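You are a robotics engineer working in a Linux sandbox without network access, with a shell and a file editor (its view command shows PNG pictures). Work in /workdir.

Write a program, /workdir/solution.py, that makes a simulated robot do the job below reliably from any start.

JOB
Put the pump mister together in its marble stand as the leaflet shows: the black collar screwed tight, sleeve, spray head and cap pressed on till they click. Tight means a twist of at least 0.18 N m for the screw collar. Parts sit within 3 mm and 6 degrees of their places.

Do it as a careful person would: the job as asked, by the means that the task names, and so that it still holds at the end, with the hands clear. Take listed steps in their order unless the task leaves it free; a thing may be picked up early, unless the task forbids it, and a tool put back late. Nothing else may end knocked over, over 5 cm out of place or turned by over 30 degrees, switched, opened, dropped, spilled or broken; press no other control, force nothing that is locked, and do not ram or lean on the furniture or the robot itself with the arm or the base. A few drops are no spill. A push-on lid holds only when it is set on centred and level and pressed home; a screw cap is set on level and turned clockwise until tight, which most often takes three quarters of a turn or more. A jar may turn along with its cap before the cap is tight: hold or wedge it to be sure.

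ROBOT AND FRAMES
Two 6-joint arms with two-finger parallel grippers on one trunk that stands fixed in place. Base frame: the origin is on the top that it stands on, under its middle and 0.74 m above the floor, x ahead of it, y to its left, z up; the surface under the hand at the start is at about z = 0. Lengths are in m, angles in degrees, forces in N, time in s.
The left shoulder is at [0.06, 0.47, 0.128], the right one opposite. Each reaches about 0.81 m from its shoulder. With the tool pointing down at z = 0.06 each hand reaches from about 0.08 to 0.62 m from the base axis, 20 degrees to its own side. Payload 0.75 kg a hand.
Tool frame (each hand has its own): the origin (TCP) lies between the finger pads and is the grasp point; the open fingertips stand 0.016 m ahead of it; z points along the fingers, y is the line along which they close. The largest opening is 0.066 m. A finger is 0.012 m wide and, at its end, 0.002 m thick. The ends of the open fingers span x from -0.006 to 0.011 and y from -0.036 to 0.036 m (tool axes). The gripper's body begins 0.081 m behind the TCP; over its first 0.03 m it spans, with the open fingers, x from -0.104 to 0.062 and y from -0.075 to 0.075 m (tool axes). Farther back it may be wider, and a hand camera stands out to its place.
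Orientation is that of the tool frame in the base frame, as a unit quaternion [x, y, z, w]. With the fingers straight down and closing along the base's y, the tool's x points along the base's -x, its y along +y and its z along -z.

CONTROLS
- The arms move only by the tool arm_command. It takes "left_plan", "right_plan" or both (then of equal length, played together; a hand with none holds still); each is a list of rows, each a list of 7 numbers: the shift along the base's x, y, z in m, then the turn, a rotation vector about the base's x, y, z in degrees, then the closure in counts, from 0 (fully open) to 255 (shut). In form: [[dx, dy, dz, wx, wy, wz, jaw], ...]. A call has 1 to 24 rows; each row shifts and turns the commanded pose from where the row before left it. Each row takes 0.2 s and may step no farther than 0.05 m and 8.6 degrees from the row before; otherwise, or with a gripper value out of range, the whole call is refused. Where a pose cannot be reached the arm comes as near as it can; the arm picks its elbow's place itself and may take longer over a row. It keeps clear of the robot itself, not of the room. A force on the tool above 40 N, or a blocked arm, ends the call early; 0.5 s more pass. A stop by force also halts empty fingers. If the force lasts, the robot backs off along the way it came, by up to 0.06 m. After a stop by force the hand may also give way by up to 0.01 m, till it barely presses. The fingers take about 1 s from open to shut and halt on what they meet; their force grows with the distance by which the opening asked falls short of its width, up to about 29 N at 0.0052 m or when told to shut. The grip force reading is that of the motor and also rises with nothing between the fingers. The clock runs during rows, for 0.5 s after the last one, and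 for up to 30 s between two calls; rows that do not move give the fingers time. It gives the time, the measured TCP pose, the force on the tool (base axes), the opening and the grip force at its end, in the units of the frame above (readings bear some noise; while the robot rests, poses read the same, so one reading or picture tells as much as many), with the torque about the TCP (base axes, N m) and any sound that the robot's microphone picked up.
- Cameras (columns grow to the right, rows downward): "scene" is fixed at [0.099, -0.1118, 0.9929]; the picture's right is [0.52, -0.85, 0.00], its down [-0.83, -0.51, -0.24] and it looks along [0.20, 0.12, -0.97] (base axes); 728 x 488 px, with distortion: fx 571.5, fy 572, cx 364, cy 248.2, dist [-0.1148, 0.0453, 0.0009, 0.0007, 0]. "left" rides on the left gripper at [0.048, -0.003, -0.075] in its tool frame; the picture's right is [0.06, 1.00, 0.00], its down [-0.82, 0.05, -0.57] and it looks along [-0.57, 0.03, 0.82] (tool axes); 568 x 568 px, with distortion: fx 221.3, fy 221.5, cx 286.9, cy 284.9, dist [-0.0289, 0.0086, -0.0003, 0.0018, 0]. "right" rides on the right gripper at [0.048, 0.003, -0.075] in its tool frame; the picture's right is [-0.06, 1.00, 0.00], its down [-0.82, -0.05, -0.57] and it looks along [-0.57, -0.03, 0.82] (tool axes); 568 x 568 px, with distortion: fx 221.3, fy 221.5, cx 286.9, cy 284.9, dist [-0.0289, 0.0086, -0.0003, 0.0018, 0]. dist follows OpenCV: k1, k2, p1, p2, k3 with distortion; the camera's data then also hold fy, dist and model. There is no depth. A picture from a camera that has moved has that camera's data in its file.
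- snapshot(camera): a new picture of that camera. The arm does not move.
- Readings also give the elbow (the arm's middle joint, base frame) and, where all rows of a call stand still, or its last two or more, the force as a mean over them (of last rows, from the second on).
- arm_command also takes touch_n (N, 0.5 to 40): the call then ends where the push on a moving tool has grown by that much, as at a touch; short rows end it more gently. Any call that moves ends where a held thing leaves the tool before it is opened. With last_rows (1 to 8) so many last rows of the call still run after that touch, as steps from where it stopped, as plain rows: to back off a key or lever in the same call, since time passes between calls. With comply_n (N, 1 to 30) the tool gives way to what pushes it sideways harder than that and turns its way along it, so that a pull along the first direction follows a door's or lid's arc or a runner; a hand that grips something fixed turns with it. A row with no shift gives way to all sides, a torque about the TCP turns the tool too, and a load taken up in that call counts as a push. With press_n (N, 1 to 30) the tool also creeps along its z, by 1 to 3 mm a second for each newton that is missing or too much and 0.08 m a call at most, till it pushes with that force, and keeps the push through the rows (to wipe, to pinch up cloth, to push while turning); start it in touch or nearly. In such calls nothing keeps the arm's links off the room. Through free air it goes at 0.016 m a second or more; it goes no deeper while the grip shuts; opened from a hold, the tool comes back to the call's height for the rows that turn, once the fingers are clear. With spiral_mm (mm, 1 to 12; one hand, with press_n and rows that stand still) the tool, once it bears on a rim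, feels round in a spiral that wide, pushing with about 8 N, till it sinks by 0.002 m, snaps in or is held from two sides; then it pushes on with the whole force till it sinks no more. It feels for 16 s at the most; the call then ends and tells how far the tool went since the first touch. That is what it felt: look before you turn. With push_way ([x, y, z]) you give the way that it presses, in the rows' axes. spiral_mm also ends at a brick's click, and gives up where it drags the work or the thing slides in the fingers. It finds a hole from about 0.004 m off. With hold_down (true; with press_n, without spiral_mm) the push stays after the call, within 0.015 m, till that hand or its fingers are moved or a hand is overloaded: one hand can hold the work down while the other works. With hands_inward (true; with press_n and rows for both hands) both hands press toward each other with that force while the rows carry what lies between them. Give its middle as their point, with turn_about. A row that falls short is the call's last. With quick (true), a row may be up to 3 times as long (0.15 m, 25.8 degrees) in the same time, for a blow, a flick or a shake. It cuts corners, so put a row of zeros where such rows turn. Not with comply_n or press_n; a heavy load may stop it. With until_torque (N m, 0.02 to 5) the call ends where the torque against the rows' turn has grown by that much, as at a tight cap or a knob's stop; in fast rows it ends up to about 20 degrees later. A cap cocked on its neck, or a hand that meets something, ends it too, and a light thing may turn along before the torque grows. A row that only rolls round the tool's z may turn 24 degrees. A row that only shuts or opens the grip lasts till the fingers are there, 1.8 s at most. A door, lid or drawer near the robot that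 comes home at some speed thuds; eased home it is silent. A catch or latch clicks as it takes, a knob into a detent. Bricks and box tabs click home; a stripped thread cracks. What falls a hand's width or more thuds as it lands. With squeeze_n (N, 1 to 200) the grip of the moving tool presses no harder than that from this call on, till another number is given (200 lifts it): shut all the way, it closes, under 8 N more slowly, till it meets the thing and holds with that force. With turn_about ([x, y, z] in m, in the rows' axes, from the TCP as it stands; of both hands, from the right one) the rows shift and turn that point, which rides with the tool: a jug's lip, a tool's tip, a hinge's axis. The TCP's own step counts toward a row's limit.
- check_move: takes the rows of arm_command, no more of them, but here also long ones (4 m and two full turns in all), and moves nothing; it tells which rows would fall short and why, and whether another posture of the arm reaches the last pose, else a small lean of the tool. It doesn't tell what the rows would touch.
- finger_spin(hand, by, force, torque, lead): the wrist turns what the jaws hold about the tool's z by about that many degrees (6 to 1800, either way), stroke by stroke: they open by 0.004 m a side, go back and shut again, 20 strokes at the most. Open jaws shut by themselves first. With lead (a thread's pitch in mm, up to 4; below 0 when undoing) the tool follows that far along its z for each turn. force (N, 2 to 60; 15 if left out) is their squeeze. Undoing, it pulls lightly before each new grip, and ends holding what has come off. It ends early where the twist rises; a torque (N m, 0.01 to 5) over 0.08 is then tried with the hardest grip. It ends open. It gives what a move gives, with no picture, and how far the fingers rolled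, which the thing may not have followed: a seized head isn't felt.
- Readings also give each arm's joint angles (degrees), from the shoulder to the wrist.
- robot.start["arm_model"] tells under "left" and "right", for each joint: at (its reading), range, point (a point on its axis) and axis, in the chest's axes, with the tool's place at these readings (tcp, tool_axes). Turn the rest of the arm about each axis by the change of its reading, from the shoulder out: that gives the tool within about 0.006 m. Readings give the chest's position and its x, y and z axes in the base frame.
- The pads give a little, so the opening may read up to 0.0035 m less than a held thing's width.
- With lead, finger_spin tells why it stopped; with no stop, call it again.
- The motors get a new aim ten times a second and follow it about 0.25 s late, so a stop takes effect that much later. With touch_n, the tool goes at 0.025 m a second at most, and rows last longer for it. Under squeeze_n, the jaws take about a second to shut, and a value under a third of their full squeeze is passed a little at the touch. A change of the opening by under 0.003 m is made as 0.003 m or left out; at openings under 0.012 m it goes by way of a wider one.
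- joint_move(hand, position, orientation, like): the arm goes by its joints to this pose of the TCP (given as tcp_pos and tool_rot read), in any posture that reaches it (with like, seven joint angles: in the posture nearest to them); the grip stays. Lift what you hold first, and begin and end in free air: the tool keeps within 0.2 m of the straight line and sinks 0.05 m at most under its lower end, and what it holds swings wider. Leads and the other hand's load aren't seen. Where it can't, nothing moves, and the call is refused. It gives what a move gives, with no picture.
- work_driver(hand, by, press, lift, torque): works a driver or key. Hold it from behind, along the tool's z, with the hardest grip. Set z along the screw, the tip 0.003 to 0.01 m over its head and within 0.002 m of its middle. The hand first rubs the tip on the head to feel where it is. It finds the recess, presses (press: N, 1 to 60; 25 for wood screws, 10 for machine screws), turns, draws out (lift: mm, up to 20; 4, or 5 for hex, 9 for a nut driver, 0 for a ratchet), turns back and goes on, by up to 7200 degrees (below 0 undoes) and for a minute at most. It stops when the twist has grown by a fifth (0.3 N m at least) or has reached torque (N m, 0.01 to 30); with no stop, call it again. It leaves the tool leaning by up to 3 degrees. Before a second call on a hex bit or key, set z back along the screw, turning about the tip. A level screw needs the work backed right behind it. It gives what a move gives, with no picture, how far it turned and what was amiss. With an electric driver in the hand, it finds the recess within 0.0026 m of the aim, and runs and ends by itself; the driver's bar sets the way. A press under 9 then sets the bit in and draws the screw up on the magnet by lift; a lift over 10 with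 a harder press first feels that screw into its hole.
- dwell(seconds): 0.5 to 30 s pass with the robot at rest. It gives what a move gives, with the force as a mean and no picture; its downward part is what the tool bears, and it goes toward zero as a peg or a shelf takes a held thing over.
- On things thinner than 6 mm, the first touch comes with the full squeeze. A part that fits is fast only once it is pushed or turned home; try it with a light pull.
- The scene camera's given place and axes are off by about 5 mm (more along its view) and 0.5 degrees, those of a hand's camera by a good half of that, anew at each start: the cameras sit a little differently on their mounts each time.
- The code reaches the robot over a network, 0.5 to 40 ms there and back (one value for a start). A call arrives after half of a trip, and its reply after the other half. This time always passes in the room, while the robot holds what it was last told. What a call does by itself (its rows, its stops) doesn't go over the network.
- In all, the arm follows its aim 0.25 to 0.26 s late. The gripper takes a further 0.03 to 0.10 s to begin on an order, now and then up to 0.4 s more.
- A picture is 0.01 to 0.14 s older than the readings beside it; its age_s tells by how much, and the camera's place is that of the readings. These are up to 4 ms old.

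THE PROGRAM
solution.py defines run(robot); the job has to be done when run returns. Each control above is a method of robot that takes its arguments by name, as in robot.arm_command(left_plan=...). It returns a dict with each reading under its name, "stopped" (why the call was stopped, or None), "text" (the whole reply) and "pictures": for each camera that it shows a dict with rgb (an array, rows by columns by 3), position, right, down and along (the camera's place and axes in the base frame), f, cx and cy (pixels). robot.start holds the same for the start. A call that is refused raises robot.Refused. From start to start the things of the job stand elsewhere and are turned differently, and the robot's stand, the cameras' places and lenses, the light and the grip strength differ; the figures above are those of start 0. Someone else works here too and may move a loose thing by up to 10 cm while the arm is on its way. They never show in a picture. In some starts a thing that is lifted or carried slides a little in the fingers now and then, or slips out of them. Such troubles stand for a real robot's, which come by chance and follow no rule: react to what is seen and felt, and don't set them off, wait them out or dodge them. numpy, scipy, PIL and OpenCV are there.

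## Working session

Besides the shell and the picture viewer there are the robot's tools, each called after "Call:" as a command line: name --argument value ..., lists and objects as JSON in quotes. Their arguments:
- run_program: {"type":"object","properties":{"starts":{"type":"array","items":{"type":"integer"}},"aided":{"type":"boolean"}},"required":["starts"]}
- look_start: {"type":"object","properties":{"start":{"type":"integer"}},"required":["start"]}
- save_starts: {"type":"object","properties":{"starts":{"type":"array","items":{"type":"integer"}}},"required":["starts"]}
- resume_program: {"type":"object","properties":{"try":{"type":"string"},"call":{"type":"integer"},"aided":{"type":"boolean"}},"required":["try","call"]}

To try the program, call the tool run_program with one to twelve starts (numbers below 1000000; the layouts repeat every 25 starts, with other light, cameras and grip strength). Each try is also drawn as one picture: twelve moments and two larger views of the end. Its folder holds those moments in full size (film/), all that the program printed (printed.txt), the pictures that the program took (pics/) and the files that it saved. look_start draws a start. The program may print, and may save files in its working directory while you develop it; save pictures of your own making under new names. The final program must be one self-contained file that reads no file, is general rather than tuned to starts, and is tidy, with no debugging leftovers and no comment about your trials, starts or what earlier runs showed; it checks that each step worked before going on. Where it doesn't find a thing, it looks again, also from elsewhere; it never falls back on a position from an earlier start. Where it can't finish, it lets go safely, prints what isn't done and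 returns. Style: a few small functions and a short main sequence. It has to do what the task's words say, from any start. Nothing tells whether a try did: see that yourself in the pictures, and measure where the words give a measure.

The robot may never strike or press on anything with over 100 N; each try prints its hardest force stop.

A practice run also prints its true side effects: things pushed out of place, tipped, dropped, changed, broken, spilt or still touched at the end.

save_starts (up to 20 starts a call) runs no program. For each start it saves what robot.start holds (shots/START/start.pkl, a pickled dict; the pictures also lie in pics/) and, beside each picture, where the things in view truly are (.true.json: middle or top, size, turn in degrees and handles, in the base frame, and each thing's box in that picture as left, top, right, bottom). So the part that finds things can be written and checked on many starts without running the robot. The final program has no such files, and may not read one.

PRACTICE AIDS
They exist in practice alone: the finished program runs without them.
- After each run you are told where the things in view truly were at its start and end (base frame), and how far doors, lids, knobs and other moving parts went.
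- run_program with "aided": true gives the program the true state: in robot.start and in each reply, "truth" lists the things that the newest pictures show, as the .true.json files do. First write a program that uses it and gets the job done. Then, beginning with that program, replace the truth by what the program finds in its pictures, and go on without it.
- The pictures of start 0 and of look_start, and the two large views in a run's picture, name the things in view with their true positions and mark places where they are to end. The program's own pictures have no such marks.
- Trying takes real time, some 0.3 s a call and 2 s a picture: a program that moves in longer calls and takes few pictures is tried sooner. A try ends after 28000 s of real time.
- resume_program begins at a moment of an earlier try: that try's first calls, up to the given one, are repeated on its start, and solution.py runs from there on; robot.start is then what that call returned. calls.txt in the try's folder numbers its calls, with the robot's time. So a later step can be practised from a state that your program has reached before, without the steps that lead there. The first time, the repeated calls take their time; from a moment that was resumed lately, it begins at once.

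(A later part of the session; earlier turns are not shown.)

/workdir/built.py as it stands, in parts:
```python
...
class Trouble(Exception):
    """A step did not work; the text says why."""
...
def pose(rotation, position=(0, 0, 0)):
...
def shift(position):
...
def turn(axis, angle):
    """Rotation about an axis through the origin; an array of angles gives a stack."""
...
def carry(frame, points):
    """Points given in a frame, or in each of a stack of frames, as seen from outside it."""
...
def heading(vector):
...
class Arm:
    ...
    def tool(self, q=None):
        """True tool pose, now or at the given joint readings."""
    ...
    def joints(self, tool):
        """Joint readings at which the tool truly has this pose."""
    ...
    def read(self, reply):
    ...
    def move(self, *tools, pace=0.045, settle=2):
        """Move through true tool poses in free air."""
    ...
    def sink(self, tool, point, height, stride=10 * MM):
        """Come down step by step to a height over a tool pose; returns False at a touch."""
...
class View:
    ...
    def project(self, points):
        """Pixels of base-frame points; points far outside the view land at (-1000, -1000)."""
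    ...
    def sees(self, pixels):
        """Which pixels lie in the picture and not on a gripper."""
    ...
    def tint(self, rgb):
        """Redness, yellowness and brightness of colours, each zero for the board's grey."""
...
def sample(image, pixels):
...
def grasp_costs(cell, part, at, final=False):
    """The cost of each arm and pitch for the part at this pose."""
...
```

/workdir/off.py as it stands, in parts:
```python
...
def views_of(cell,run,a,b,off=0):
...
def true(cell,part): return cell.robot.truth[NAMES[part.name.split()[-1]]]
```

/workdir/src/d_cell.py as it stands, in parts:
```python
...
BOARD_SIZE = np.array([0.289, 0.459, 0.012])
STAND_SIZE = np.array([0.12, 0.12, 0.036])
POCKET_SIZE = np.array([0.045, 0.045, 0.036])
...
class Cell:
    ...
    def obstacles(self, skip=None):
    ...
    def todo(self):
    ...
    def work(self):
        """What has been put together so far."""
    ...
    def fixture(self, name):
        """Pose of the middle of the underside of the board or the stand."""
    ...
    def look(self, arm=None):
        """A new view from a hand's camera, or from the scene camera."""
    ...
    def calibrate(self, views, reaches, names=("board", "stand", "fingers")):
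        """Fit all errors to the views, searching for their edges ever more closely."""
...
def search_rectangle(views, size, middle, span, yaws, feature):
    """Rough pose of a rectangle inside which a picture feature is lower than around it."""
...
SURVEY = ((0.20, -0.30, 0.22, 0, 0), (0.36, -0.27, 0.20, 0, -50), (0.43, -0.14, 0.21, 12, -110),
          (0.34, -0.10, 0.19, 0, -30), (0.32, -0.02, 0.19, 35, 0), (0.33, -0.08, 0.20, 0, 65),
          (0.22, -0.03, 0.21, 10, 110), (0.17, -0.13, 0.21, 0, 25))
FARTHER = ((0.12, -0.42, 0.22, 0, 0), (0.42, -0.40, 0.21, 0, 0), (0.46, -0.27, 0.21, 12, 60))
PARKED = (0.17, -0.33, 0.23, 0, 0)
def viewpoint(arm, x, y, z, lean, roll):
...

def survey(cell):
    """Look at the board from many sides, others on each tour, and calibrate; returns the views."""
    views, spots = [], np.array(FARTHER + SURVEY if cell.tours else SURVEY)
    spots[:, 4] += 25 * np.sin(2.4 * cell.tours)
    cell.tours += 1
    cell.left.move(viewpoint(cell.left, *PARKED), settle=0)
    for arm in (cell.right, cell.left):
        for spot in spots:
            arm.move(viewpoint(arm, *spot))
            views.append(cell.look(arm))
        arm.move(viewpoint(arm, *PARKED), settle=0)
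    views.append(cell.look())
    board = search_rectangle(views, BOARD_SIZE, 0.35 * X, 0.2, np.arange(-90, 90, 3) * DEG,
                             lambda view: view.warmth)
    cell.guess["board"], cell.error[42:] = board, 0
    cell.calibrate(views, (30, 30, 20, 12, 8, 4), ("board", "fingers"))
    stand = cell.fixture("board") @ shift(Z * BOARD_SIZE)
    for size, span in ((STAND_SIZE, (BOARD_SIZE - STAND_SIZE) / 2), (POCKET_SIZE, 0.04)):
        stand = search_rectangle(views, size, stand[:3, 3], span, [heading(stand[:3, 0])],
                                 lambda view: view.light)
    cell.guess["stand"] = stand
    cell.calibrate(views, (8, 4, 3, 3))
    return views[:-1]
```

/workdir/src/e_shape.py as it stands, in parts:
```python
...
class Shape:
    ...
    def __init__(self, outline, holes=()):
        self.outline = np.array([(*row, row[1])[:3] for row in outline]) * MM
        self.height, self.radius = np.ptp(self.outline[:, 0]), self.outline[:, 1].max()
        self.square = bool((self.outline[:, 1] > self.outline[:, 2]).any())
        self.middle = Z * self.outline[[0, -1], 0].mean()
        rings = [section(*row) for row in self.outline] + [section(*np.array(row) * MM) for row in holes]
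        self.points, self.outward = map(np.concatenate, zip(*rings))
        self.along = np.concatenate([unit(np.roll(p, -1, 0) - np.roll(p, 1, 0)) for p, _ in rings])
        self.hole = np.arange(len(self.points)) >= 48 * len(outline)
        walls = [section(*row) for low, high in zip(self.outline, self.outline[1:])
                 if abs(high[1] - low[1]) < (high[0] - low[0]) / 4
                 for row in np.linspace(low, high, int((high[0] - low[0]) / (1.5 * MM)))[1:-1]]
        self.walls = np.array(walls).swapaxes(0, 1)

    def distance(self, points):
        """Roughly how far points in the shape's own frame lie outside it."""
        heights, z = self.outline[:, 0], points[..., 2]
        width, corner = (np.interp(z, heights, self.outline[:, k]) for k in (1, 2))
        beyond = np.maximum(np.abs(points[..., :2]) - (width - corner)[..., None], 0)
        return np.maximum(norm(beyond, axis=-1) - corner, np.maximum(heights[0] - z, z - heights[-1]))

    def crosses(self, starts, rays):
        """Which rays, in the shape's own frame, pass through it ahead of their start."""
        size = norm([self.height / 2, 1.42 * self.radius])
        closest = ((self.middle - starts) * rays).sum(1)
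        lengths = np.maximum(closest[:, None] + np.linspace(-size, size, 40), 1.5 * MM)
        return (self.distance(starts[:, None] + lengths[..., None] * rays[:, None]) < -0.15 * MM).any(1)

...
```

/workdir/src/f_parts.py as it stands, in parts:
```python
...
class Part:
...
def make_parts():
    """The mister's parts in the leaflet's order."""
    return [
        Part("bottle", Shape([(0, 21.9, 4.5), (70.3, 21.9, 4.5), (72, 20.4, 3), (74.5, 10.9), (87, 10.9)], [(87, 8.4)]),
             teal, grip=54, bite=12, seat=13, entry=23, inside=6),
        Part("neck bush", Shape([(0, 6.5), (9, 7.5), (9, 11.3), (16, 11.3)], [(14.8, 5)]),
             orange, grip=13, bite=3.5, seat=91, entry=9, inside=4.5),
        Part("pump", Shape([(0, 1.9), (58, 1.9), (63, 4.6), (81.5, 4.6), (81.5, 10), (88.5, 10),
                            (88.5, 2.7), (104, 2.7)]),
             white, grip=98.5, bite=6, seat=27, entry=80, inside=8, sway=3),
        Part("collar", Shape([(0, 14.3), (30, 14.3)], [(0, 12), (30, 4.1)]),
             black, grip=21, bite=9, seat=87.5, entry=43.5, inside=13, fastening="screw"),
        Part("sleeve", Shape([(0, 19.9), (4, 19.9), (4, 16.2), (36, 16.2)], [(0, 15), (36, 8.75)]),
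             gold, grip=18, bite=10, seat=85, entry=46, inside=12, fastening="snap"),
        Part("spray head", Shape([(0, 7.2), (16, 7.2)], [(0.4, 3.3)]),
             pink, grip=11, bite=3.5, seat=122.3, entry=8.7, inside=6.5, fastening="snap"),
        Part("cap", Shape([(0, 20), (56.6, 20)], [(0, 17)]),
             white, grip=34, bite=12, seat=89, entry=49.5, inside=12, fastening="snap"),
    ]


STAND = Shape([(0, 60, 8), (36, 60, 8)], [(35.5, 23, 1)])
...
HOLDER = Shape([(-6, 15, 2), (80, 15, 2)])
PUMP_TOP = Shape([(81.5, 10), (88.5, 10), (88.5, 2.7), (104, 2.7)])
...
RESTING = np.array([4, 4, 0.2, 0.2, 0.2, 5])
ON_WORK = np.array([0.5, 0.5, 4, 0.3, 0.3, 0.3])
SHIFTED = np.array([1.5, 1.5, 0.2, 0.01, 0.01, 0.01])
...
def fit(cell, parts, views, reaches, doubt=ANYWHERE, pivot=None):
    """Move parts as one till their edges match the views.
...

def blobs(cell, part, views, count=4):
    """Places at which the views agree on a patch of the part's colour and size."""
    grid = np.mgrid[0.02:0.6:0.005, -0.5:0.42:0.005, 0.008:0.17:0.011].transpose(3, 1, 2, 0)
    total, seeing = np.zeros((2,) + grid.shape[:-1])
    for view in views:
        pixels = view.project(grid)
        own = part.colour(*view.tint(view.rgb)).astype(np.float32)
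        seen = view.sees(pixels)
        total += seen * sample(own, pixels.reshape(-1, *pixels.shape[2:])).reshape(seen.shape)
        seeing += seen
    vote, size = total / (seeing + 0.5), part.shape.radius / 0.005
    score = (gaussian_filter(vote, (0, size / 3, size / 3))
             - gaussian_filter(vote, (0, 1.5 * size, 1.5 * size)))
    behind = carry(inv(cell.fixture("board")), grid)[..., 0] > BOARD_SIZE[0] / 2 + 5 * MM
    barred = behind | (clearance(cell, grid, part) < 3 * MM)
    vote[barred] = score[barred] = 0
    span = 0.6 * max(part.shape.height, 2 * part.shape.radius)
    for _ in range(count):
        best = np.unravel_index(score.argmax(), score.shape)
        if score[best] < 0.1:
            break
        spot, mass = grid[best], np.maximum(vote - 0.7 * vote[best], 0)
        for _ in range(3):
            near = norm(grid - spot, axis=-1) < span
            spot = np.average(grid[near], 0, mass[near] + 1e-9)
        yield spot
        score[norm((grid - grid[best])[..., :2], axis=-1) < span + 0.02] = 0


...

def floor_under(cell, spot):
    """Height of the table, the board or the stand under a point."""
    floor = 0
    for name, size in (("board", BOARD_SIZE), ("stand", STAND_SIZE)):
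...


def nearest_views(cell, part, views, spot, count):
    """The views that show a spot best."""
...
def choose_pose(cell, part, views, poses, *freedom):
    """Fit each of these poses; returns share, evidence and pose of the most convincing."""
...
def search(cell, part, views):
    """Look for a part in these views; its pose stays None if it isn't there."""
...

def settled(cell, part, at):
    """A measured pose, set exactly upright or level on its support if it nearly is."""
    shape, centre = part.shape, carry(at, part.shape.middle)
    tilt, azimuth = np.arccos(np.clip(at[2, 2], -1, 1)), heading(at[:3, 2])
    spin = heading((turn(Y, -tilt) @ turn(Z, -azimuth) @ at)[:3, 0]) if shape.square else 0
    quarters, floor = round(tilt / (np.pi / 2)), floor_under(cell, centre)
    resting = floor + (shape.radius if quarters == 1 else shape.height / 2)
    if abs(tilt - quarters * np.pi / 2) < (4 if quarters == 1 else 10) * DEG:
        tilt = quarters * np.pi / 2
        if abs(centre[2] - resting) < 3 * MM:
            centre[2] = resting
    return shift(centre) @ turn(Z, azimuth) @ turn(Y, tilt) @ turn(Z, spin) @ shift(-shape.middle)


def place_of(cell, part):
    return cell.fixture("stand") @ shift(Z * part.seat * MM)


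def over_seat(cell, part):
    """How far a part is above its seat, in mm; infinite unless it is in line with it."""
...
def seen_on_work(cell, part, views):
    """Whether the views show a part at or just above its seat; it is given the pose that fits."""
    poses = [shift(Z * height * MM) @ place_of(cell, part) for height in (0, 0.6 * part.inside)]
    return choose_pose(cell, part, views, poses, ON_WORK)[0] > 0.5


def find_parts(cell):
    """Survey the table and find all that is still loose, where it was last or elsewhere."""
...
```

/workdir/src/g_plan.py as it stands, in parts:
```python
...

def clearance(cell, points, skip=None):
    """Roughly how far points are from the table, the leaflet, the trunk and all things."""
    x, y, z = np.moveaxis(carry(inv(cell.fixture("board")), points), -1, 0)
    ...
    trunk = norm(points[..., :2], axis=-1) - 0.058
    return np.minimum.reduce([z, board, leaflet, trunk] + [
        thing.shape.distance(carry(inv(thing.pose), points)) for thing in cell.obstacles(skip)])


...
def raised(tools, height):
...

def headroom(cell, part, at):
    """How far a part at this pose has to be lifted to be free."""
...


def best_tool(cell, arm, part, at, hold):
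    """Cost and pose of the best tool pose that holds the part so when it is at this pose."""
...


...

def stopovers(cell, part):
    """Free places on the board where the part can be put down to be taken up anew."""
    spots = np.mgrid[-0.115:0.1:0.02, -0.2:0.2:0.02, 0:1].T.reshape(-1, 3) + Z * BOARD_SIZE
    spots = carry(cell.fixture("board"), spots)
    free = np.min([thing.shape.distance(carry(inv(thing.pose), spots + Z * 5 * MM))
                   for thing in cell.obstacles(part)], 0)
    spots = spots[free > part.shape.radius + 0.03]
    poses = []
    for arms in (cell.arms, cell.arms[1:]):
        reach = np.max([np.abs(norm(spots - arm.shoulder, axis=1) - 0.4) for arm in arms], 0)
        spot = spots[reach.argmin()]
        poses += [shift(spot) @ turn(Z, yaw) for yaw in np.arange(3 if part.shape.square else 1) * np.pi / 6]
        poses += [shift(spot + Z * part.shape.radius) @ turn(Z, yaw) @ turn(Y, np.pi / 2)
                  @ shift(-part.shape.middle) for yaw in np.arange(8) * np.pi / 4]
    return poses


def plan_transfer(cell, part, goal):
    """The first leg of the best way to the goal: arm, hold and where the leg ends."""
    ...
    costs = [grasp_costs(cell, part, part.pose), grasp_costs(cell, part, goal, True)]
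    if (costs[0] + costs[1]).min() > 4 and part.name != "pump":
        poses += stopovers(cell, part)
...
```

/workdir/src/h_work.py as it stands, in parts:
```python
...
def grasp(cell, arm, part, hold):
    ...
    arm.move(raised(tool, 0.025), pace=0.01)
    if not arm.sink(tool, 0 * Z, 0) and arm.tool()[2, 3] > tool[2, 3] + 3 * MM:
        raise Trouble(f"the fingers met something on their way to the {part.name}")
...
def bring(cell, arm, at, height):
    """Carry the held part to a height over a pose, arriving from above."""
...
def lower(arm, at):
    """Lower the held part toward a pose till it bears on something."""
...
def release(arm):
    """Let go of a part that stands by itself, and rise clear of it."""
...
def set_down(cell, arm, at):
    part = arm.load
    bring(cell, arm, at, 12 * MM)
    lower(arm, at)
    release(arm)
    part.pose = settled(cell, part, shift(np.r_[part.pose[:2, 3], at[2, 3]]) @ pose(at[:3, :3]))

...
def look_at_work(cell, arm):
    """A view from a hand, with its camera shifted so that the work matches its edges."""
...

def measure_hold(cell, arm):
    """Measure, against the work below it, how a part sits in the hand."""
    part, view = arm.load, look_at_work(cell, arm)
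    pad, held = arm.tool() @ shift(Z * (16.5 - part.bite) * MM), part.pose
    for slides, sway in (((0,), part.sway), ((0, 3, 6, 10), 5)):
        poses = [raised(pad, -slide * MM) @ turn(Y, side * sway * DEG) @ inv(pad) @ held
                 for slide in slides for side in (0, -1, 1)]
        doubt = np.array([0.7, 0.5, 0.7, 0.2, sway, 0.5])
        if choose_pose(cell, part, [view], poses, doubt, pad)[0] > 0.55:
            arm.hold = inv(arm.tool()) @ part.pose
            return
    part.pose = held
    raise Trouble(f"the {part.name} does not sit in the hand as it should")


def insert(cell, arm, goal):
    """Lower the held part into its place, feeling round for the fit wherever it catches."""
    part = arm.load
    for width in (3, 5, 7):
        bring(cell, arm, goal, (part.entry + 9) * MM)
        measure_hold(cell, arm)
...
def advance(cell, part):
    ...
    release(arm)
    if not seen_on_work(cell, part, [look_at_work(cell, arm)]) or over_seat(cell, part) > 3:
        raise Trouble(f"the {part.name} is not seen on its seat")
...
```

```bash
cd /workdir; cp -r src old/src_028; python3 - <<'EOF'
import re
def sub(f,a,b):
    s=open(f).read(); assert s.count(a)==1,(f,a,s.count(a)); open(f,'w').write(s.replace(a,b))
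# ---- shapes
f='src/e_shape.py'
sub(f,'''        self.middle = Z * self.outline[[0, -1], 0].mean()
''','''        heights, widths = self.outline.T[:2]
        levels = np.linspace(heights[0], heights[-1])
        self.middle = Z * np.average(levels, weights=np.interp(levels, heights, widths) ** 2)
        # Tilt and height of the middle when it stands, stands on its head and lies.
        tilts = np.arange(60, 120.1, 0.5)[:, None] * DEG
        depths = (widths * np.sin(tilts) + (self.middle[2] - heights) * np.cos(tilts)).max(1)
        self.rests = [(0, self.middle[2] - heights[0]), (np.pi, heights[-1] - self.middle[2]),
                      (tilts[depths.argmin(), 0], depths.min())]
''')
sub(f,'''        closest = ((self.middle - starts) * rays).sum(1)
''','''        closest = ((Z * (self.outline[0, 0] + self.height / 2) - starts) * rays).sum(1)
''')
sub(f,'''    def distance(self, points):
''','''    def resting(self, spot, yaw, rest):
        """The pose in which it rests in one of its three ways, with its middle over a spot."""
        tilt, height = self.rests[rest]
        return shift(spot + Z * height) @ turn(Z, yaw) @ turn(Y, tilt) @ shift(-self.middle)

    def distance(self, points):
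''')
# ---- survey
f='src/d_cell.py'
s=open(f).read(); i=s.index('def survey(cell):')
s=s[:i]+'''def survey(cell):
    """Views of the board from many sides, others on each tour."""
    views, spots = [], np.array(FARTHER + SURVEY if cell.tours else SURVEY)
    spots[:, 4] += 25 * np.sin(2.4 * cell.tours)
    cell.tours += 1
    cell.left.move(viewpoint(cell.left, *PARKED), settle=0)
    for arm in (cell.right, cell.left):
        for spot in spots:
            arm.move(viewpoint(arm, *spot))
            views.append(cell.look(arm))
        arm.move(viewpoint(arm, *PARKED), settle=0)
    return views


def find_fixtures(cell, views):
    """Find the board and the empty stand, and calibrate the arms and cameras against them."""
    views = views + [cell.look()]
    board = search_rectangle(views, BOARD_SIZE, 0.35 * X, 0.2, np.arange(-90, 90, 3) * DEG,
                             lambda view: view.warmth)
    cell.guess["board"], cell.error[42:] = board, 0
    cell.calibrate(views, (30, 30, 20, 12, 8, 4), ("board", "fingers"))
    stand = cell.fixture("board") @ shift(Z * BOARD_SIZE)
    for size, span in ((STAND_SIZE, (BOARD_SIZE - STAND_SIZE) / 2), (POCKET_SIZE, 0.04)):
        stand = search_rectangle(views, size, stand[:3, 3], span, [heading(stand[:3, 0])],
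                                 lambda view: view.light)
    cell.guess["stand"] = stand
    cell.calibrate(views, (8, 4, 3, 3))
'''
open(f,'w').write(s)
# ---- finding
f='src/f_parts.py'
s=open(f).read()
i=s.index('def blobs('); j=s.index('def floor_under')
s=s[:i]+'''def blobs(cell, part, views, count=6):
    """Places at which the views agree on a patch of the part's colour and size."""
    shape = part.shape
    grid = np.mgrid[0.02:0.6:0.005, -0.5:0.42:0.005, 0.008:0.17:0.011].transpose(3, 1, 2, 0)
    total, seeing = np.zeros((2,) + grid.shape[:-1])
    for view in views:
        pixels = view.project(grid)
        own = part.colour(*view.tint(view.rgb)).astype(np.float32)
        seen = view.sees(pixels)
        total += seen * sample(own, pixels.reshape(-1, *pixels.shape[2:])).reshape(seen.shape)
        seeing += seen
    vote, size = total / (seeing + 0.5), shape.radius / 0.005
    score = (gaussian_filter(vote, (0, size / 3, size / 3))
             - gaussian_filter(vote, (0, 1.5 * size, 1.5 * size)))
    behind = carry(inv(cell.fixture("board")), grid)[..., 0] > BOARD_SIZE[0] / 2 + 5 * MM
    top = 0.02 + (2 * shape.radius if part is cell.pump else shape.outline[-1, 0])
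    floating = (grid[..., 2] > top) & (norm((grid - cell.stand.pose[:3, 3])[..., :2], axis=-1) > 0.08)
    barred = behind | floating | (clearance(cell, grid, part) < 3 * MM)
    vote[barred] = score[barred] = 0
    span = np.clip(0.6 * shape.height, 1.2 * shape.radius, 2.4 * shape.radius)
    for _ in range(count):
        best = np.unravel_index(score.argmax(), score.shape)
        if score[best] < 0.1:
            break
        spot, mass = grid[best], np.maximum(vote - 0.7 * vote[best], 0)
        for _ in range(3):
            near = norm(grid - spot, axis=-1) < span
            spot = np.average(grid[near], 0, mass[near] + 1e-9)
        yield spot
        score[norm((grid - grid[best])[..., :2], axis=-1) < span + 0.02] = 0


def rest_poses(cell, part, spot):
    """The ways in which a part may stand or lie at a spot."""
    shape, floor = part.shape, floor_under(cell, spot)
    if shape is PUMP_TOP:
        return [shift(spot - Z * height * MM) for height in (84, 90)]
    if spot[2] > floor + shape.height + 0.03:       # it has come to rest on the work
        floor = spot[2] - shape.height / 2
    spot = np.r_[spot[:2], floor]
    if part is cell.pump:
        return [shape.resting(spot, yaw, 2) for yaw in np.arange(0, 360, 12) * DEG]
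    upright = np.arange(4 if shape.square else 1) * np.pi / 8
    return ([shape.resting(spot, yaw, rest) for yaw in upright for rest in (0, 1)]
            + [shape.resting(spot, yaw, 2) for yaw in np.arange(0, 360, 30) * DEG])


'''+s[j:]
i=s.index('def settled('); j=s.index('def place_of')
s=s[:i]+'''def settled(cell, part, at):
    """A measured pose, set exactly on its support if it nearly rests there."""
    shape, centre = part.shape, carry(at, part.shape.middle)
    tilt, azimuth = np.arccos(np.clip(at[2, 2], -1, 1)), heading(at[:3, 2])
    spin = heading((turn(Y, -tilt) @ turn(Z, -azimuth) @ at)[:3, 0]) if shape.square else 0
    for (rest, height), tolerance in zip(shape.rests, (10, 10, 4)):
        if abs(tilt - rest) < tolerance * DEG:
            tilt, height = rest, height + floor_under(cell, centre)
            if abs(centre[2] - height) < 3 * MM:
                centre[2] = height
    return shift(centre) @ turn(Z, azimuth) @ turn(Y, tilt) @ turn(Z, spin) @ shift(-shape.middle)


'''+s[j:]
i=s.index('def find_parts(')
s=s[:i]+'''def still_there(cell, thing, views, freedom=RESTING):
    """Whether the views show a thing about where it was; its pose is corrected."""
    near = nearest_views(cell, thing, views, thing.centre, 4)
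    return fit(cell, [thing], near, (6, 4, 2, 2), freedom)[0] > 0.5


def find_parts(cell):
    """Survey the table and find all that is still loose, where it was last or elsewhere."""
    views = survey(cell)
    if cell.work() == [cell.stand]:
        if cell.stand.pose is None or not still_there(cell, cell.stand, views, SHIFTED):
            find_fixtures(cell, views)
        cell.stand.pose = cell.fixture("stand")
    for part in cell.todo():
        if part.pose is not None and not still_there(cell, part, views):
            part.pose = None
    if cell.holder.pose is None:
        top = Part("pump", PUMP_TOP, white)
        search(cell, top, views)
        if top.pose is not None:
            cell.holder.pose = cell.pump.pose = shift(top.pose[:3, 3])
    for part in cell.todo():
        if part.pose is None and part is cell.todo()[0]:
            seen_on_work(cell, part, nearest_views(cell, part, views, place_of(cell, part)[:3, 3], 4))
        if part.pose is None:
            search(cell, part, views)
    cell.known = True
'''
open(f,'w').write(s)
sub(f,'''    """Whether the views show a part at or just above its seat; it is given the pose that fits."""
    poses = [shift(Z * height * MM) @ place_of(cell, part) for height in (0, 0.6 * part.inside)]
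    return choose_pose(cell, part, views, poses, ON_WORK)[0] > 0.5
''','''    """Whether the views show a part at or just above its seat; it gets that pose, or None."""
    poses = [shift(Z * height * MM) @ place_of(cell, part) for height in (0, 0.6 * part.inside)]
    if choose_pose(cell, part, views, poses, ON_WORK)[0] < 0.45:
        part.pose = None
    return part.pose is not None
''')
sub(f,'seat=91, entry=9, inside=4.5)','seat=91, entry=9, inside=6.5)')
# ---- planning
f='src/g_plan.py'
s=open(f).read()
i=s.index('def stopovers('); j=s.index('def plan_transfer')
s=s[:i]+'''def stopovers(cell, part):
    """Free places on the board where the part can be put down to be taken up anew."""
    shape, poses = part.shape, []
    spots = np.mgrid[-0.115:0.1:0.02, -0.2:0.2:0.02, 0:1].T.reshape(-1, 3) + Z * BOARD_SIZE
    spots = carry(cell.fixture("board"), spots)
    spots = spots[distance_to_things(cell, spots + Z * 5 * MM, part) > shape.radius + 0.03]
    for arms in (cell.arms, cell.arms[1:]):
        reach = np.max([np.abs(norm(spots - arm.shoulder, axis=1) - 0.4) for arm in arms], 0)
        spot = spots[reach.argmin()]
        poses += [shape.resting(spot, yaw, 2) for yaw in np.arange(0, 360, 45) * DEG]
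        if part is not cell.pump:
            poses += [shape.resting(spot, yaw, 0) for yaw in np.arange(3 if shape.square else 1) * 30 * DEG]
    poses = [at for at in poses if distance_to_things(cell, carry(at, shape.points), part).min() > 8 * MM]
    return poses + [cell.holder.pose] * (part is cell.pump and cell.holder.pose is not None)


'''+s[j:]
open(f,'w').write(s)
sub(f,''' > 4 and part.name != "pump":''',''' > 4:''')
sub(f,'''def clearance(cell, points, skip=None):
''','''def distance_to_things(cell, points, skip=None):
    return np.min([thing.shape.distance(carry(inv(thing.pose), points))
                   for thing in cell.obstacles(skip)], 0)


def clearance(cell, points, skip=None):
''')
sub(f,'''    return np.minimum.reduce([z, board, leaflet, trunk] + [
        thing.shape.distance(carry(inv(thing.pose), points)) for thing in cell.obstacles(skip)])
''','''    return np.minimum.reduce([z, board, leaflet, trunk, distance_to_things(cell, points, skip)])
''')
s=open(f).read()
i=s.index('def headroom('); j=s.index('def best_tool')
s=s[:i]+'''def depth(cell, part, at):
    """How deep a part at this pose sits in the work or in the holder."""
    sockets = place_of(cell, part), cell.holder.pose
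    return part.entry * MM * any(each is not None and norm((at - each)[:2, 3]) < 0.01 for each in sockets)


def headroom(cell, part, at):
    """How far a part at this pose has to be lifted to be free."""
    return depth(cell, part, at) + 0.015 if depth(cell, part, at) else 0.05


'''+s[j:]
open(f,'w').write(s)
# ---- handling
f='src/h_work.py'
sub(f,'''    if not arm.sink(tool, 0 * Z, 0) and''','''    if not arm.sink(tool, 0 * Z, 1 * MM) and''')
sub(f,'''    bring(cell, arm, at, 12 * MM)
    lower(arm, at)
    release(arm)
''','''    bring(cell, arm, at, depth(cell, part, at) + 12 * MM)
    lower(arm, at)
    if part.pose[2, 3] > at[2, 3] + 0.02:
        raise Trouble(f"something is in the way where the {part.name} was to be put down")
    release(arm)
''')
s=open(f).read()
i=s.index('def measure_hold('); j=s.index('def insert')
s=s[:i]+'''def measure_hold(cell, arm):
    """Measure, against the work below it, how a part sits in the hand."""
    part, view = arm.load, look_at_work(cell, arm)
    pad, held = arm.tool() @ shift(Z * (16.5 - part.bite) * MM), part.pose
    best = 0.35, None
    for slides, sway, handicap in (((0,), part.sway, 0), ((0, 3, 6, 10), 5, 0.05)):
        poses = [raised(pad, -slide * MM) @ turn(Y, side * sway * DEG) @ inv(pad) @ held
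                 for slide in slides for side in (0, -1, 1)]
        share, _, at = choose_pose(cell, part, [view], poses, np.array([0.7, 0.5, 0.7, 0.2, sway, 0.5]), pad)
        if share - handicap > best[0]:
            best = share, at
        if share > 0.6:
            break
    part.pose = held if best[1] is None else best[1]
    if best[1] is None:
        raise Trouble(f"the {part.name} does not sit in the hand as it should")
    arm.hold = inv(arm.tool()) @ part.pose


'''+s[j:]
open(f,'w').write(s)
sub(f,'''or over_seat(cell, part) > 3:''','''or over_seat(cell, part) > 5:''')
EOF
cat > t14.py <<'EOF'
from off import *
for run,ck,a in (('028_start0',90,124),('028_start3',136,168),('028_start11',110,144)):
    cell=at(run,ck); cell.stand.shape=STAND; cell.holder.shape=HOLDER; vs=views_of(cell,run,a,a+48); p=cell.pump; p.pose=None; t=true(cell,p); print(t['centre'],t['yaw'],len(vs))
    print('blobs',[(s/MM).round() for s in blobs(cell,p,vs,8)])
    t0=time.time(); r=search(cell,p,vs); print(r[:2],time.time()-t0)
    if p.pose is not None:
        print(carry(p.pose,Z*.052)/MM,heading(p.pose[:3,2])/DEG,np.arccos(p.pose[2,2])/DEG)
        for arm in cell.arms: arm.q=arm.joints(viewpoint(arm,*PARKED)); arm.load=None
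        t0=time.time(); arm,hold,target=plan_transfer(cell,p,place_of(cell,p)); print(arm.side,round(np.arctan2(-hold[0,2],-hold[2,2])/DEG),target[:3,3],time.time()-t0)
for p in make_parts(): print(p.name,p.shape.middle/MM,[(round(a/DEG),round(b/MM,1)) for a,b in p.shape.rests])
EOF
python3 t14.py
```

```text
[0.255, -0.033, 0.019] 28.0 22
blobs [array([219., 142.,  19.]), array([261., -59.,  28.]), array([218.,  91.,  19.]), array([244.,  -5.,  19.]), array([ 281., -107.,  156.]), array([222., -79.,  22.]), array([401., -30., 125.]), array([230.,  14.,  22.])]
(np.float64(0.6343691565637629), np.float64(51.73343544686463)) 29.678603172302246
[254.63 -33.13  19.13] -69.53995341096541 84.5Traceback (most recent call last):
  File "/workdir/t14.py", line 9, in <module>
    t0=time.time(); arm,hold,target=plan_transfer(cell,p,place_of(cell,p)); print(arm.side,round(np.arctan2(-hold[0,2],-hold[2,2])/DEG),target[:3,3],time.time()-t0)
                                    ~~~~~~~~~~~~~^^^^^^^^^^^^^^^^^^^^^^^^^
  File "/workdir/built.py", line 1145, in plan_transfer
    raise Trouble(f"neither hand can take up the {part.name} where it is")
sol.Trouble: neither hand can take up the pump where it is
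```

```bash
cd /workdir; cat > t14.py <<'EOF'
from off import *
for p in make_parts(): print(p.name,p.shape.middle/MM,[(round(a/DEG),round(b/MM,1)) for a,b in p.shape.rests])
for run,ck,a in (('028_start0',90,124),('028_start3',136,168),('028_start11',110,144)):
    cell=at(run,ck); cell.stand.shape=STAND; cell.holder.shape=HOLDER; vs=views_of(cell,run,a,a+48); p=cell.pump; p.pose=None; t=true(cell,p); print(t['centre'],t['yaw'],len(vs))
    t0=time.time(); r=search(cell,p,vs); print(r[:2],time.time()-t0)
    if p.pose is not None:
        print(carry(p.pose,Z*.052)/MM,heading(p.pose[:3,2])/DEG,np.arccos(p.pose[2,2])/DEG)
        for arm in cell.arms: arm.q=arm.joints(viewpoint(arm,*PARKED)); arm.load=None
        print(PITCHES/DEG); print(grasp_costs(cell,p,p.pose).round(1)); print(grasp_costs(cell,p,place_of(cell,p),True).round(1))
        try: t0=time.time(); arm,hold,target=plan_transfer(cell,p,place_of(cell,p)); print(arm.side,round(np.arctan2(-hold[0,2],-hold[2,2])/DEG),target[:3,3],time.time()-t0)
        except Trouble as e: print(e)
EOF
python3 t14.py
```

```text
bottle [ 0.    0.   38.06] [(0, np.float64(38.1)), (180, np.float64(48.9)), (90, np.float64(21.9))]
neck bush [0.   0.   9.97] [(0, np.float64(10.0)), (180, np.float64(6.0)), (62, np.float64(10.4))]
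pump [ 0.    0.   73.06] [(0, np.float64(73.1)), (180, np.float64(30.9)), (84, np.float64(9.1))]
collar [ 0.  0. 15.] [(0, np.float64(15.0)), (180, np.float64(15.0)), (90, np.float64(14.3))]
sleeve [ 0.    0.   17.07] [(0, np.float64(17.1)), (180, np.float64(18.9)), (96, np.float64(18.3))]
spray head [0. 0. 8.] [(0, np.float64(8.0)), (180, np.float64(8.0)), (90, np.float64(7.2))]
cap [ 0.   0.  28.3] [(0, np.float64(28.3)), (180, np.float64(28.3)), (90, np.float64(20.0))]
[0.255, -0.033, 0.019] 28.0 22
(np.float64(0.6343691565637629), np.float64(51.73343544686463)) 28.84247064590454
[254.63 -33.13  19.13] -69.53995341096541 84.5
[   0.   10.   20.   30.   37.   45.   53.   60.   75.   90.  105.  120.  127.  135.  143.  150.  180.  -10.  -20.  -30.  -37.  -45.  -53.  -60.  -75.  -90. -105. -120.
 -127. -135. -143. -150.]
[[inf inf inf inf inf inf inf inf inf inf inf inf inf inf inf inf inf inf inf inf inf inf inf inf inf inf inf inf inf inf inf inf]
 [inf inf inf inf inf inf inf inf inf inf inf inf inf inf inf inf inf inf inf inf inf inf inf inf inf inf inf inf inf inf inf inf]]
[[inf inf inf 0.2 0.3 0.5 1.  1.2 inf inf inf inf inf inf inf inf inf inf inf 0.5 0.7 0.8 1.  1.2 inf inf inf inf inf inf inf inf]
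 [0.  0.  0.1 0.2 0.3 0.8 1.1 1.2 inf inf inf inf inf inf inf inf inf 0.2 0.3 0.5 0.6 0.8 1.  1.2 inf inf inf inf inf inf inf inf]]
neither hand can take up the pump where it is
[0.218, -0.051, 0.019] 150.0 22
(np.float64(0.6910421234956008), np.float64(76.77896494481314)) 26.513758182525635
[216.29 -52.33  19.13] -110.21126500257905 84.5
[   0.   10.   20.   30.   37.   45.   53.   60.   75.   90.  105.  120.  127.  135.  143.  150.  180.  -10.  -20.  -30.  -37.  -45.  -53.  -60.  -75.  -90. -105. -120.
 -127. -135. -143. -150.]
[[inf inf inf inf inf inf inf inf inf 0.1 inf inf inf inf inf inf inf inf inf inf inf inf inf inf inf 0.3 inf inf inf inf inf inf]
 [inf inf inf inf inf inf 2.4 1.5 inf inf inf inf inf inf inf inf inf inf inf inf inf inf 2.3 0.3 0.  0.  inf inf inf inf inf inf]]
[[inf inf inf 0.2 0.3 0.5 1.  1.2 inf inf inf inf inf inf inf inf inf inf inf 0.5 0.7 0.8 1.  1.2 inf inf inf inf inf inf inf inf]
 [0.1 0.  0.1 0.2 0.4 0.8 1.1 1.2 inf inf inf inf inf inf inf inf inf 0.2 0.3 0.5 0.6 0.8 1.  1.2 inf inf inf inf inf inf inf inf]]
right -60 [ 0.34 -0.06  0.04] 0.15532135963439941
[0.286, 0.035, 0.019] 122.0 22
(np.float64(0.7072421560234772), np.float64(84.93116394911539)) 5.2108378410339355
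[282.64  36.69  19.13] 34.653589250141685 84.5
[   0.   10.   20.   30.   37.   45.   53.   60.   75.   90.  105.  120.  127.  135.  143.  150.  180.  -10.  -20.  -30.  -37.  -45.  -53.  -60.  -75.  -90. -105. -120.
 -127. -135. -143. -150.]
[[inf inf inf inf inf inf inf inf 1.3 0.2 inf inf inf inf inf inf inf inf inf inf inf inf inf inf 1.1 0.2 inf inf inf inf inf inf]
 [inf inf inf inf inf inf inf inf inf 0.4 inf inf inf inf inf inf inf inf inf inf inf inf inf inf inf 0.4 inf inf inf inf inf inf]]
[[inf inf inf 0.2 0.3 0.5 1.  1.2 inf inf inf inf inf inf inf inf inf inf inf 0.5 0.7 0.8 1.  1.2 inf inf inf inf inf inf inf inf]
 [0.  0.  0.1 0.2 0.4 0.8 1.1 1.2 inf inf inf inf inf inf inf inf inf 0.2 0.3 0.5 0.6 0.8 1.  1.2 inf inf inf inf inf inf inf inf]]
left -90 [ 0.23 -0.07  0.01] 1.3753933906555176
```

Call:
run_program --starts '[0,1,3,11,14,16]' --aided true

```text
start 0: the program ran to its end; ended at 569 s after 382 calls; force stops 0; side effects: none; picture: runs/029_start0/film.png
truly, at the start (base frame, m): square mister bottle middle [0.207, 0.105, 0.056], turned -157.0 degrees; neck bush middle [0.46, 0.159, 0.02], turned 52.0 degrees; spray pump middle [0.425, 0.065, 0.07], turned 90.0 degrees; screw collar middle [0.215, -0.268, 0.027], turned 134.0 degrees; gold sleeve middle [0.439, -0.011, 0.03], turned -76.0 degrees; spray head middle [0.223, -0.028, 0.02], turned 119.0 degrees; tall mister cap middle [0.342, -0.179, 0.041], turned 119.0 degrees; marble mister stand middle [0.34, -0.06, 0.03], turned -90.0 degrees; mister work board middle [0.35, -0.06, 0.049], turned -90.0 degrees; mister leaflet middle [0.609, -0.074, 0.133], turned -90.0 degrees; black sock tray middle [0.285, -0.525, 0.018], turned -90.0 degrees
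truly, at the end (base frame, m): square mister bottle middle [0.34, -0.06, 0.069], turned 180.0 degrees; neck bush middle [0.34, -0.06, 0.111], turned 29.0 degrees; spray pump middle [0.34, -0.06, 0.091], turned 82.0 degrees; screw collar middle [0.34, -0.06, 0.114], turned 127.0 degrees; gold sleeve middle [0.34, -0.06, 0.115], turned -62.0 degrees; spray head middle [0.34, -0.06, 0.142], turned 104.0 degrees; tall mister cap middle [0.34, -0.06, 0.13], turned 153.0 degrees; black sock tray middle [0.285, -0.525, 0.018], turned -90.0 degrees; marble mister stand middle [0.34, -0.06, 0.03], turned -90.0 degrees; mister work board middle [0.35, -0.06, 0.049], turned -90.0 degrees

start 1: the program ran to its end; ended at 818 s after 534 calls; force stops 1, the hardest at 47 N; side effects: none; picture: runs/029_start1/film.png
truly, at the start (base frame, m): square mister bottle middle [0.214, 0.062, 0.056], turned -13.0 degrees; neck bush middle [0.482, 0.107, 0.02], turned 78.0 degrees; spray pump middle [0.425, 0.065, 0.07], turned 90.0 degrees; screw collar middle [0.228, -0.25, 0.027], turned 67.0 degrees; gold sleeve middle [0.448, -0.108, 0.03], turned 97.0 degrees; spray head middle [0.215, -0.029, 0.02], turned 151.0 degrees; tall mister cap middle [0.47, -0.036, 0.041], turned -106.0 degrees; marble mister stand middle [0.34, -0.06, 0.03], turned -90.0 degrees; mister work board middle [0.35, -0.06, 0.049], turned -90.0 degrees; mister leaflet middle [0.61, -0.06, 0.133], turned -90.0 degrees
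truly, at the end (base frame, m): square mister bottle middle [0.337, -0.063, 0.069], turned -4.0 degrees; spray pump middle [0.336, -0.064, 0.091], turned 64.0 degrees; screw collar middle [0.337, -0.063, 0.114], turned 62.0 degrees; gold sleeve middle [0.337, -0.063, 0.115], turned 101.0 degrees; spray head middle [0.339, -0.059, 0.146], turned 140.0 degrees; tall mister cap middle [0.337, -0.063, 0.13], turned -104.0 degrees; black sock tray middle [0.285, -0.525, 0.018], turned -90.0 degrees; marble mister stand middle [0.336, -0.063, 0.03], turned -94.0 degrees; mister work board middle [0.35, -0.06, 0.049], turned -90.0 degrees

start 3: the program ran to its end; ended at 570 s after 369 calls; force stops 0; side effects: none; picture: runs/029_start3/film.png
truly, at the start (base frame, m): square mister bottle middle [0.15, 0.066, 0.022], turned 24.0 degrees; neck bush middle [0.466, 0.049, 0.02], turned -65.0 degrees; spray pump middle [0.425, 0.065, 0.07], turned 90.0 degrees; screw collar middle [0.165, -0.227, 0.015], turned -85.0 degrees; gold sleeve middle [0.359, -0.162, 0.03], turned -6.0 degrees; spray head middle [0.269, -0.218, 0.02], turned -54.0 degrees; tall mister cap middle [0.445, -0.18, 0.041], turned -155.0 degrees; marble mister stand middle [0.34, -0.06, 0.03], turned -90.0 degrees; mister work board middle [0.35, -0.06, 0.049], turned -90.0 degrees; mister leaflet middle [0.61, -0.06, 0.133], turned -90.0 degrees; black sock tray middle [0.285, -0.525, 0.018], turned -90.0 degrees
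truly, at the end (base frame, m): square mister bottle middle [0.34, -0.06, 0.069], turned 0.0 degrees; spray pump middle [0.339, -0.059, 0.091], turned 82.0 degrees; gold sleeve middle [0.34, -0.06, 0.115], turned 107.0 degrees; spray head middle [0.339, -0.059, 0.143], turned -48.0 degrees; tall mister cap middle [0.34, -0.06, 0.13], turned -133.0 degrees; black sock tray middle [0.285, -0.525, 0.018], turned -90.0 degrees; marble mister stand middle [0.34, -0.059, 0.03], turned -90.0 degrees; mister work board middle [0.35, -0.06, 0.049], turned -90.0 degrees

start 11: the program ran to its end; ended at 2160 s after 1219 calls; force stops 0; side effects: none; picture: runs/029_start11/film.png
truly, at the start (base frame, m): square mister bottle middle [0.234, 0.156, 0.056], turned 123.0 degrees; neck bush middle [0.479, -0.155, 0.02], turned -178.0 degrees; spray pump middle [0.425, 0.065, 0.07], turned 90.0 degrees; screw collar middle [0.329, -0.334, 0.014], turned 178.0 degrees; gold sleeve middle [0.455, -0.08, 0.03], turned 34.0 degrees; spray head middle [0.164, -0.057, 0.008], turned 155.0 degrees; tall mister cap middle [0.39, -0.202, 0.041], turned -11.0 degrees; marble mister stand middle [0.34, -0.06, 0.03], turned -90.0 degrees; mister work board middle [0.35, -0.06, 0.049], turned -90.0 degrees; mister leaflet middle [0.608, -0.069, 0.133], turned -90.0 degrees
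truly, at the end (base frame, m): square mister bottle middle [0.34, -0.06, 0.069], turned 90.0 degrees; spray pump middle [0.341, -0.059, 0.091], turned 89.0 degrees; screw collar middle [0.34, -0.06, 0.114], turned -153.0 degrees; gold sleeve middle [0.34, -0.06, 0.115], turned 31.0 degrees; spray head middle [0.235, 0.0, 0.02], turned -7.0 degrees; tall mister cap middle [0.39, -0.201, 0.041], turned -11.0 degrees; black sock tray middle [0.285, -0.525, 0.018], turned -90.0 degrees; marble mister stand middle [0.341, -0.059, 0.03], turned -90.0 degrees; mister work board middle [0.35, -0.059, 0.049], turned -90.0 degrees

start 14: the program ran to its end; ended at 589 s after 378 calls; force stops 0; side effects: none; picture: runs/029_start14/film.png
truly, at the start (base frame, m): square mister bottle middle [0.322, 0.208, 0.048], turned 129.0 degrees; neck bush middle [0.467, 0.126, 0.02], turned 30.0 degrees; spray pump middle [0.425, 0.065, 0.07], turned 90.0 degrees; screw collar middle [0.243, 0.003, 0.027], turned 117.0 degrees; gold sleeve middle [0.368, -0.166, 0.03], turned 179.0 degrees; spray head middle [0.312, 0.062, 0.02], turned 60.0 degrees; tall mister cap middle [0.453, -0.047, 0.041], turned -138.0 degrees; marble mister stand middle [0.34, -0.06, 0.03], turned -90.0 degrees; mister work board middle [0.35, -0.06, 0.049], turned -90.0 degrees; mister leaflet middle [0.614, -0.044, 0.133], turned -91.0 degrees; black sock tray middle [0.285, -0.525, 0.018], turned -90.0 degrees
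truly, at the end (base frame, m): square mister bottle middle [0.34, -0.06, 0.069], turned -90.0 degrees; neck bush middle [0.341, -0.061, 0.111], turned 29.0 degrees; spray pump middle [0.341, -0.061, 0.091], turned 74.0 degrees; screw collar middle [0.34, -0.06, 0.114], turned 129.0 degrees; gold sleeve middle [0.34, -0.06, 0.115], turned -145.0 degrees; spray head middle [0.341, -0.061, 0.142], turned 37.0 degrees; tall mister cap middle [0.34, -0.06, 0.13], turned -158.0 degrees; black sock tray middle [0.285, -0.525, 0.018], turned -90.0 degrees; marble mister stand middle [0.34, -0.06, 0.03], turned -90.0 degrees; mister work board middle [0.35, -0.06, 0.049], turned -90.0 degrees

start 16: the program ran to its end; ended at 584 s after 375 calls; force stops 0; side effects: none; picture: runs/029_start16/film.png
truly, at the start (base frame, m): square mister bottle middle [0.297, 0.199, 0.044], turned -99.0 degrees; neck bush middle [0.37, 0.049, 0.02], turned -42.0 degrees; spray pump middle [0.425, 0.065, 0.07], turned 90.0 degrees; screw collar middle [0.232, -0.25, 0.027], turned 17.0 degrees; gold sleeve middle [0.393, -0.232, 0.03], turned 33.0 degrees; spray head middle [0.239, -0.348, 0.007], turned -173.0 degrees; tall mister cap middle [0.326, -0.163, 0.041], turned -18.0 degrees; marble mister stand middle [0.34, -0.06, 0.03], turned -90.0 degrees; mister work board middle [0.35, -0.06, 0.049], turned -90.0 degrees; mister leaflet middle [0.613, -0.09, 0.133], turned -90.0 degrees; black sock tray middle [0.285, -0.525, 0.018], turned -90.0 degrees
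truly, at the end (base frame, m): square mister bottle middle [0.34, -0.06, 0.069], turned -180.0 degrees; neck bush middle [0.34, -0.06, 0.111], turned -85.0 degrees; spray pump middle [0.34, -0.06, 0.091], turned 80.0 degrees; screw collar middle [0.34, -0.06, 0.114], turned 15.0 degrees; gold sleeve middle [0.34, -0.06, 0.115], turned 51.0 degrees; spray head middle [0.34, -0.061, 0.143], turned 154.0 degrees; tall mister cap middle [0.34, -0.06, 0.13], turned 118.0 degrees; black sock tray middle [0.285, -0.525, 0.018], turned -90.0 degrees; marble mister stand middle [0.34, -0.06, 0.03], turned -90.0 degrees; mister work board middle [0.35, -0.06, 0.049], turned -90.0 degrees
```

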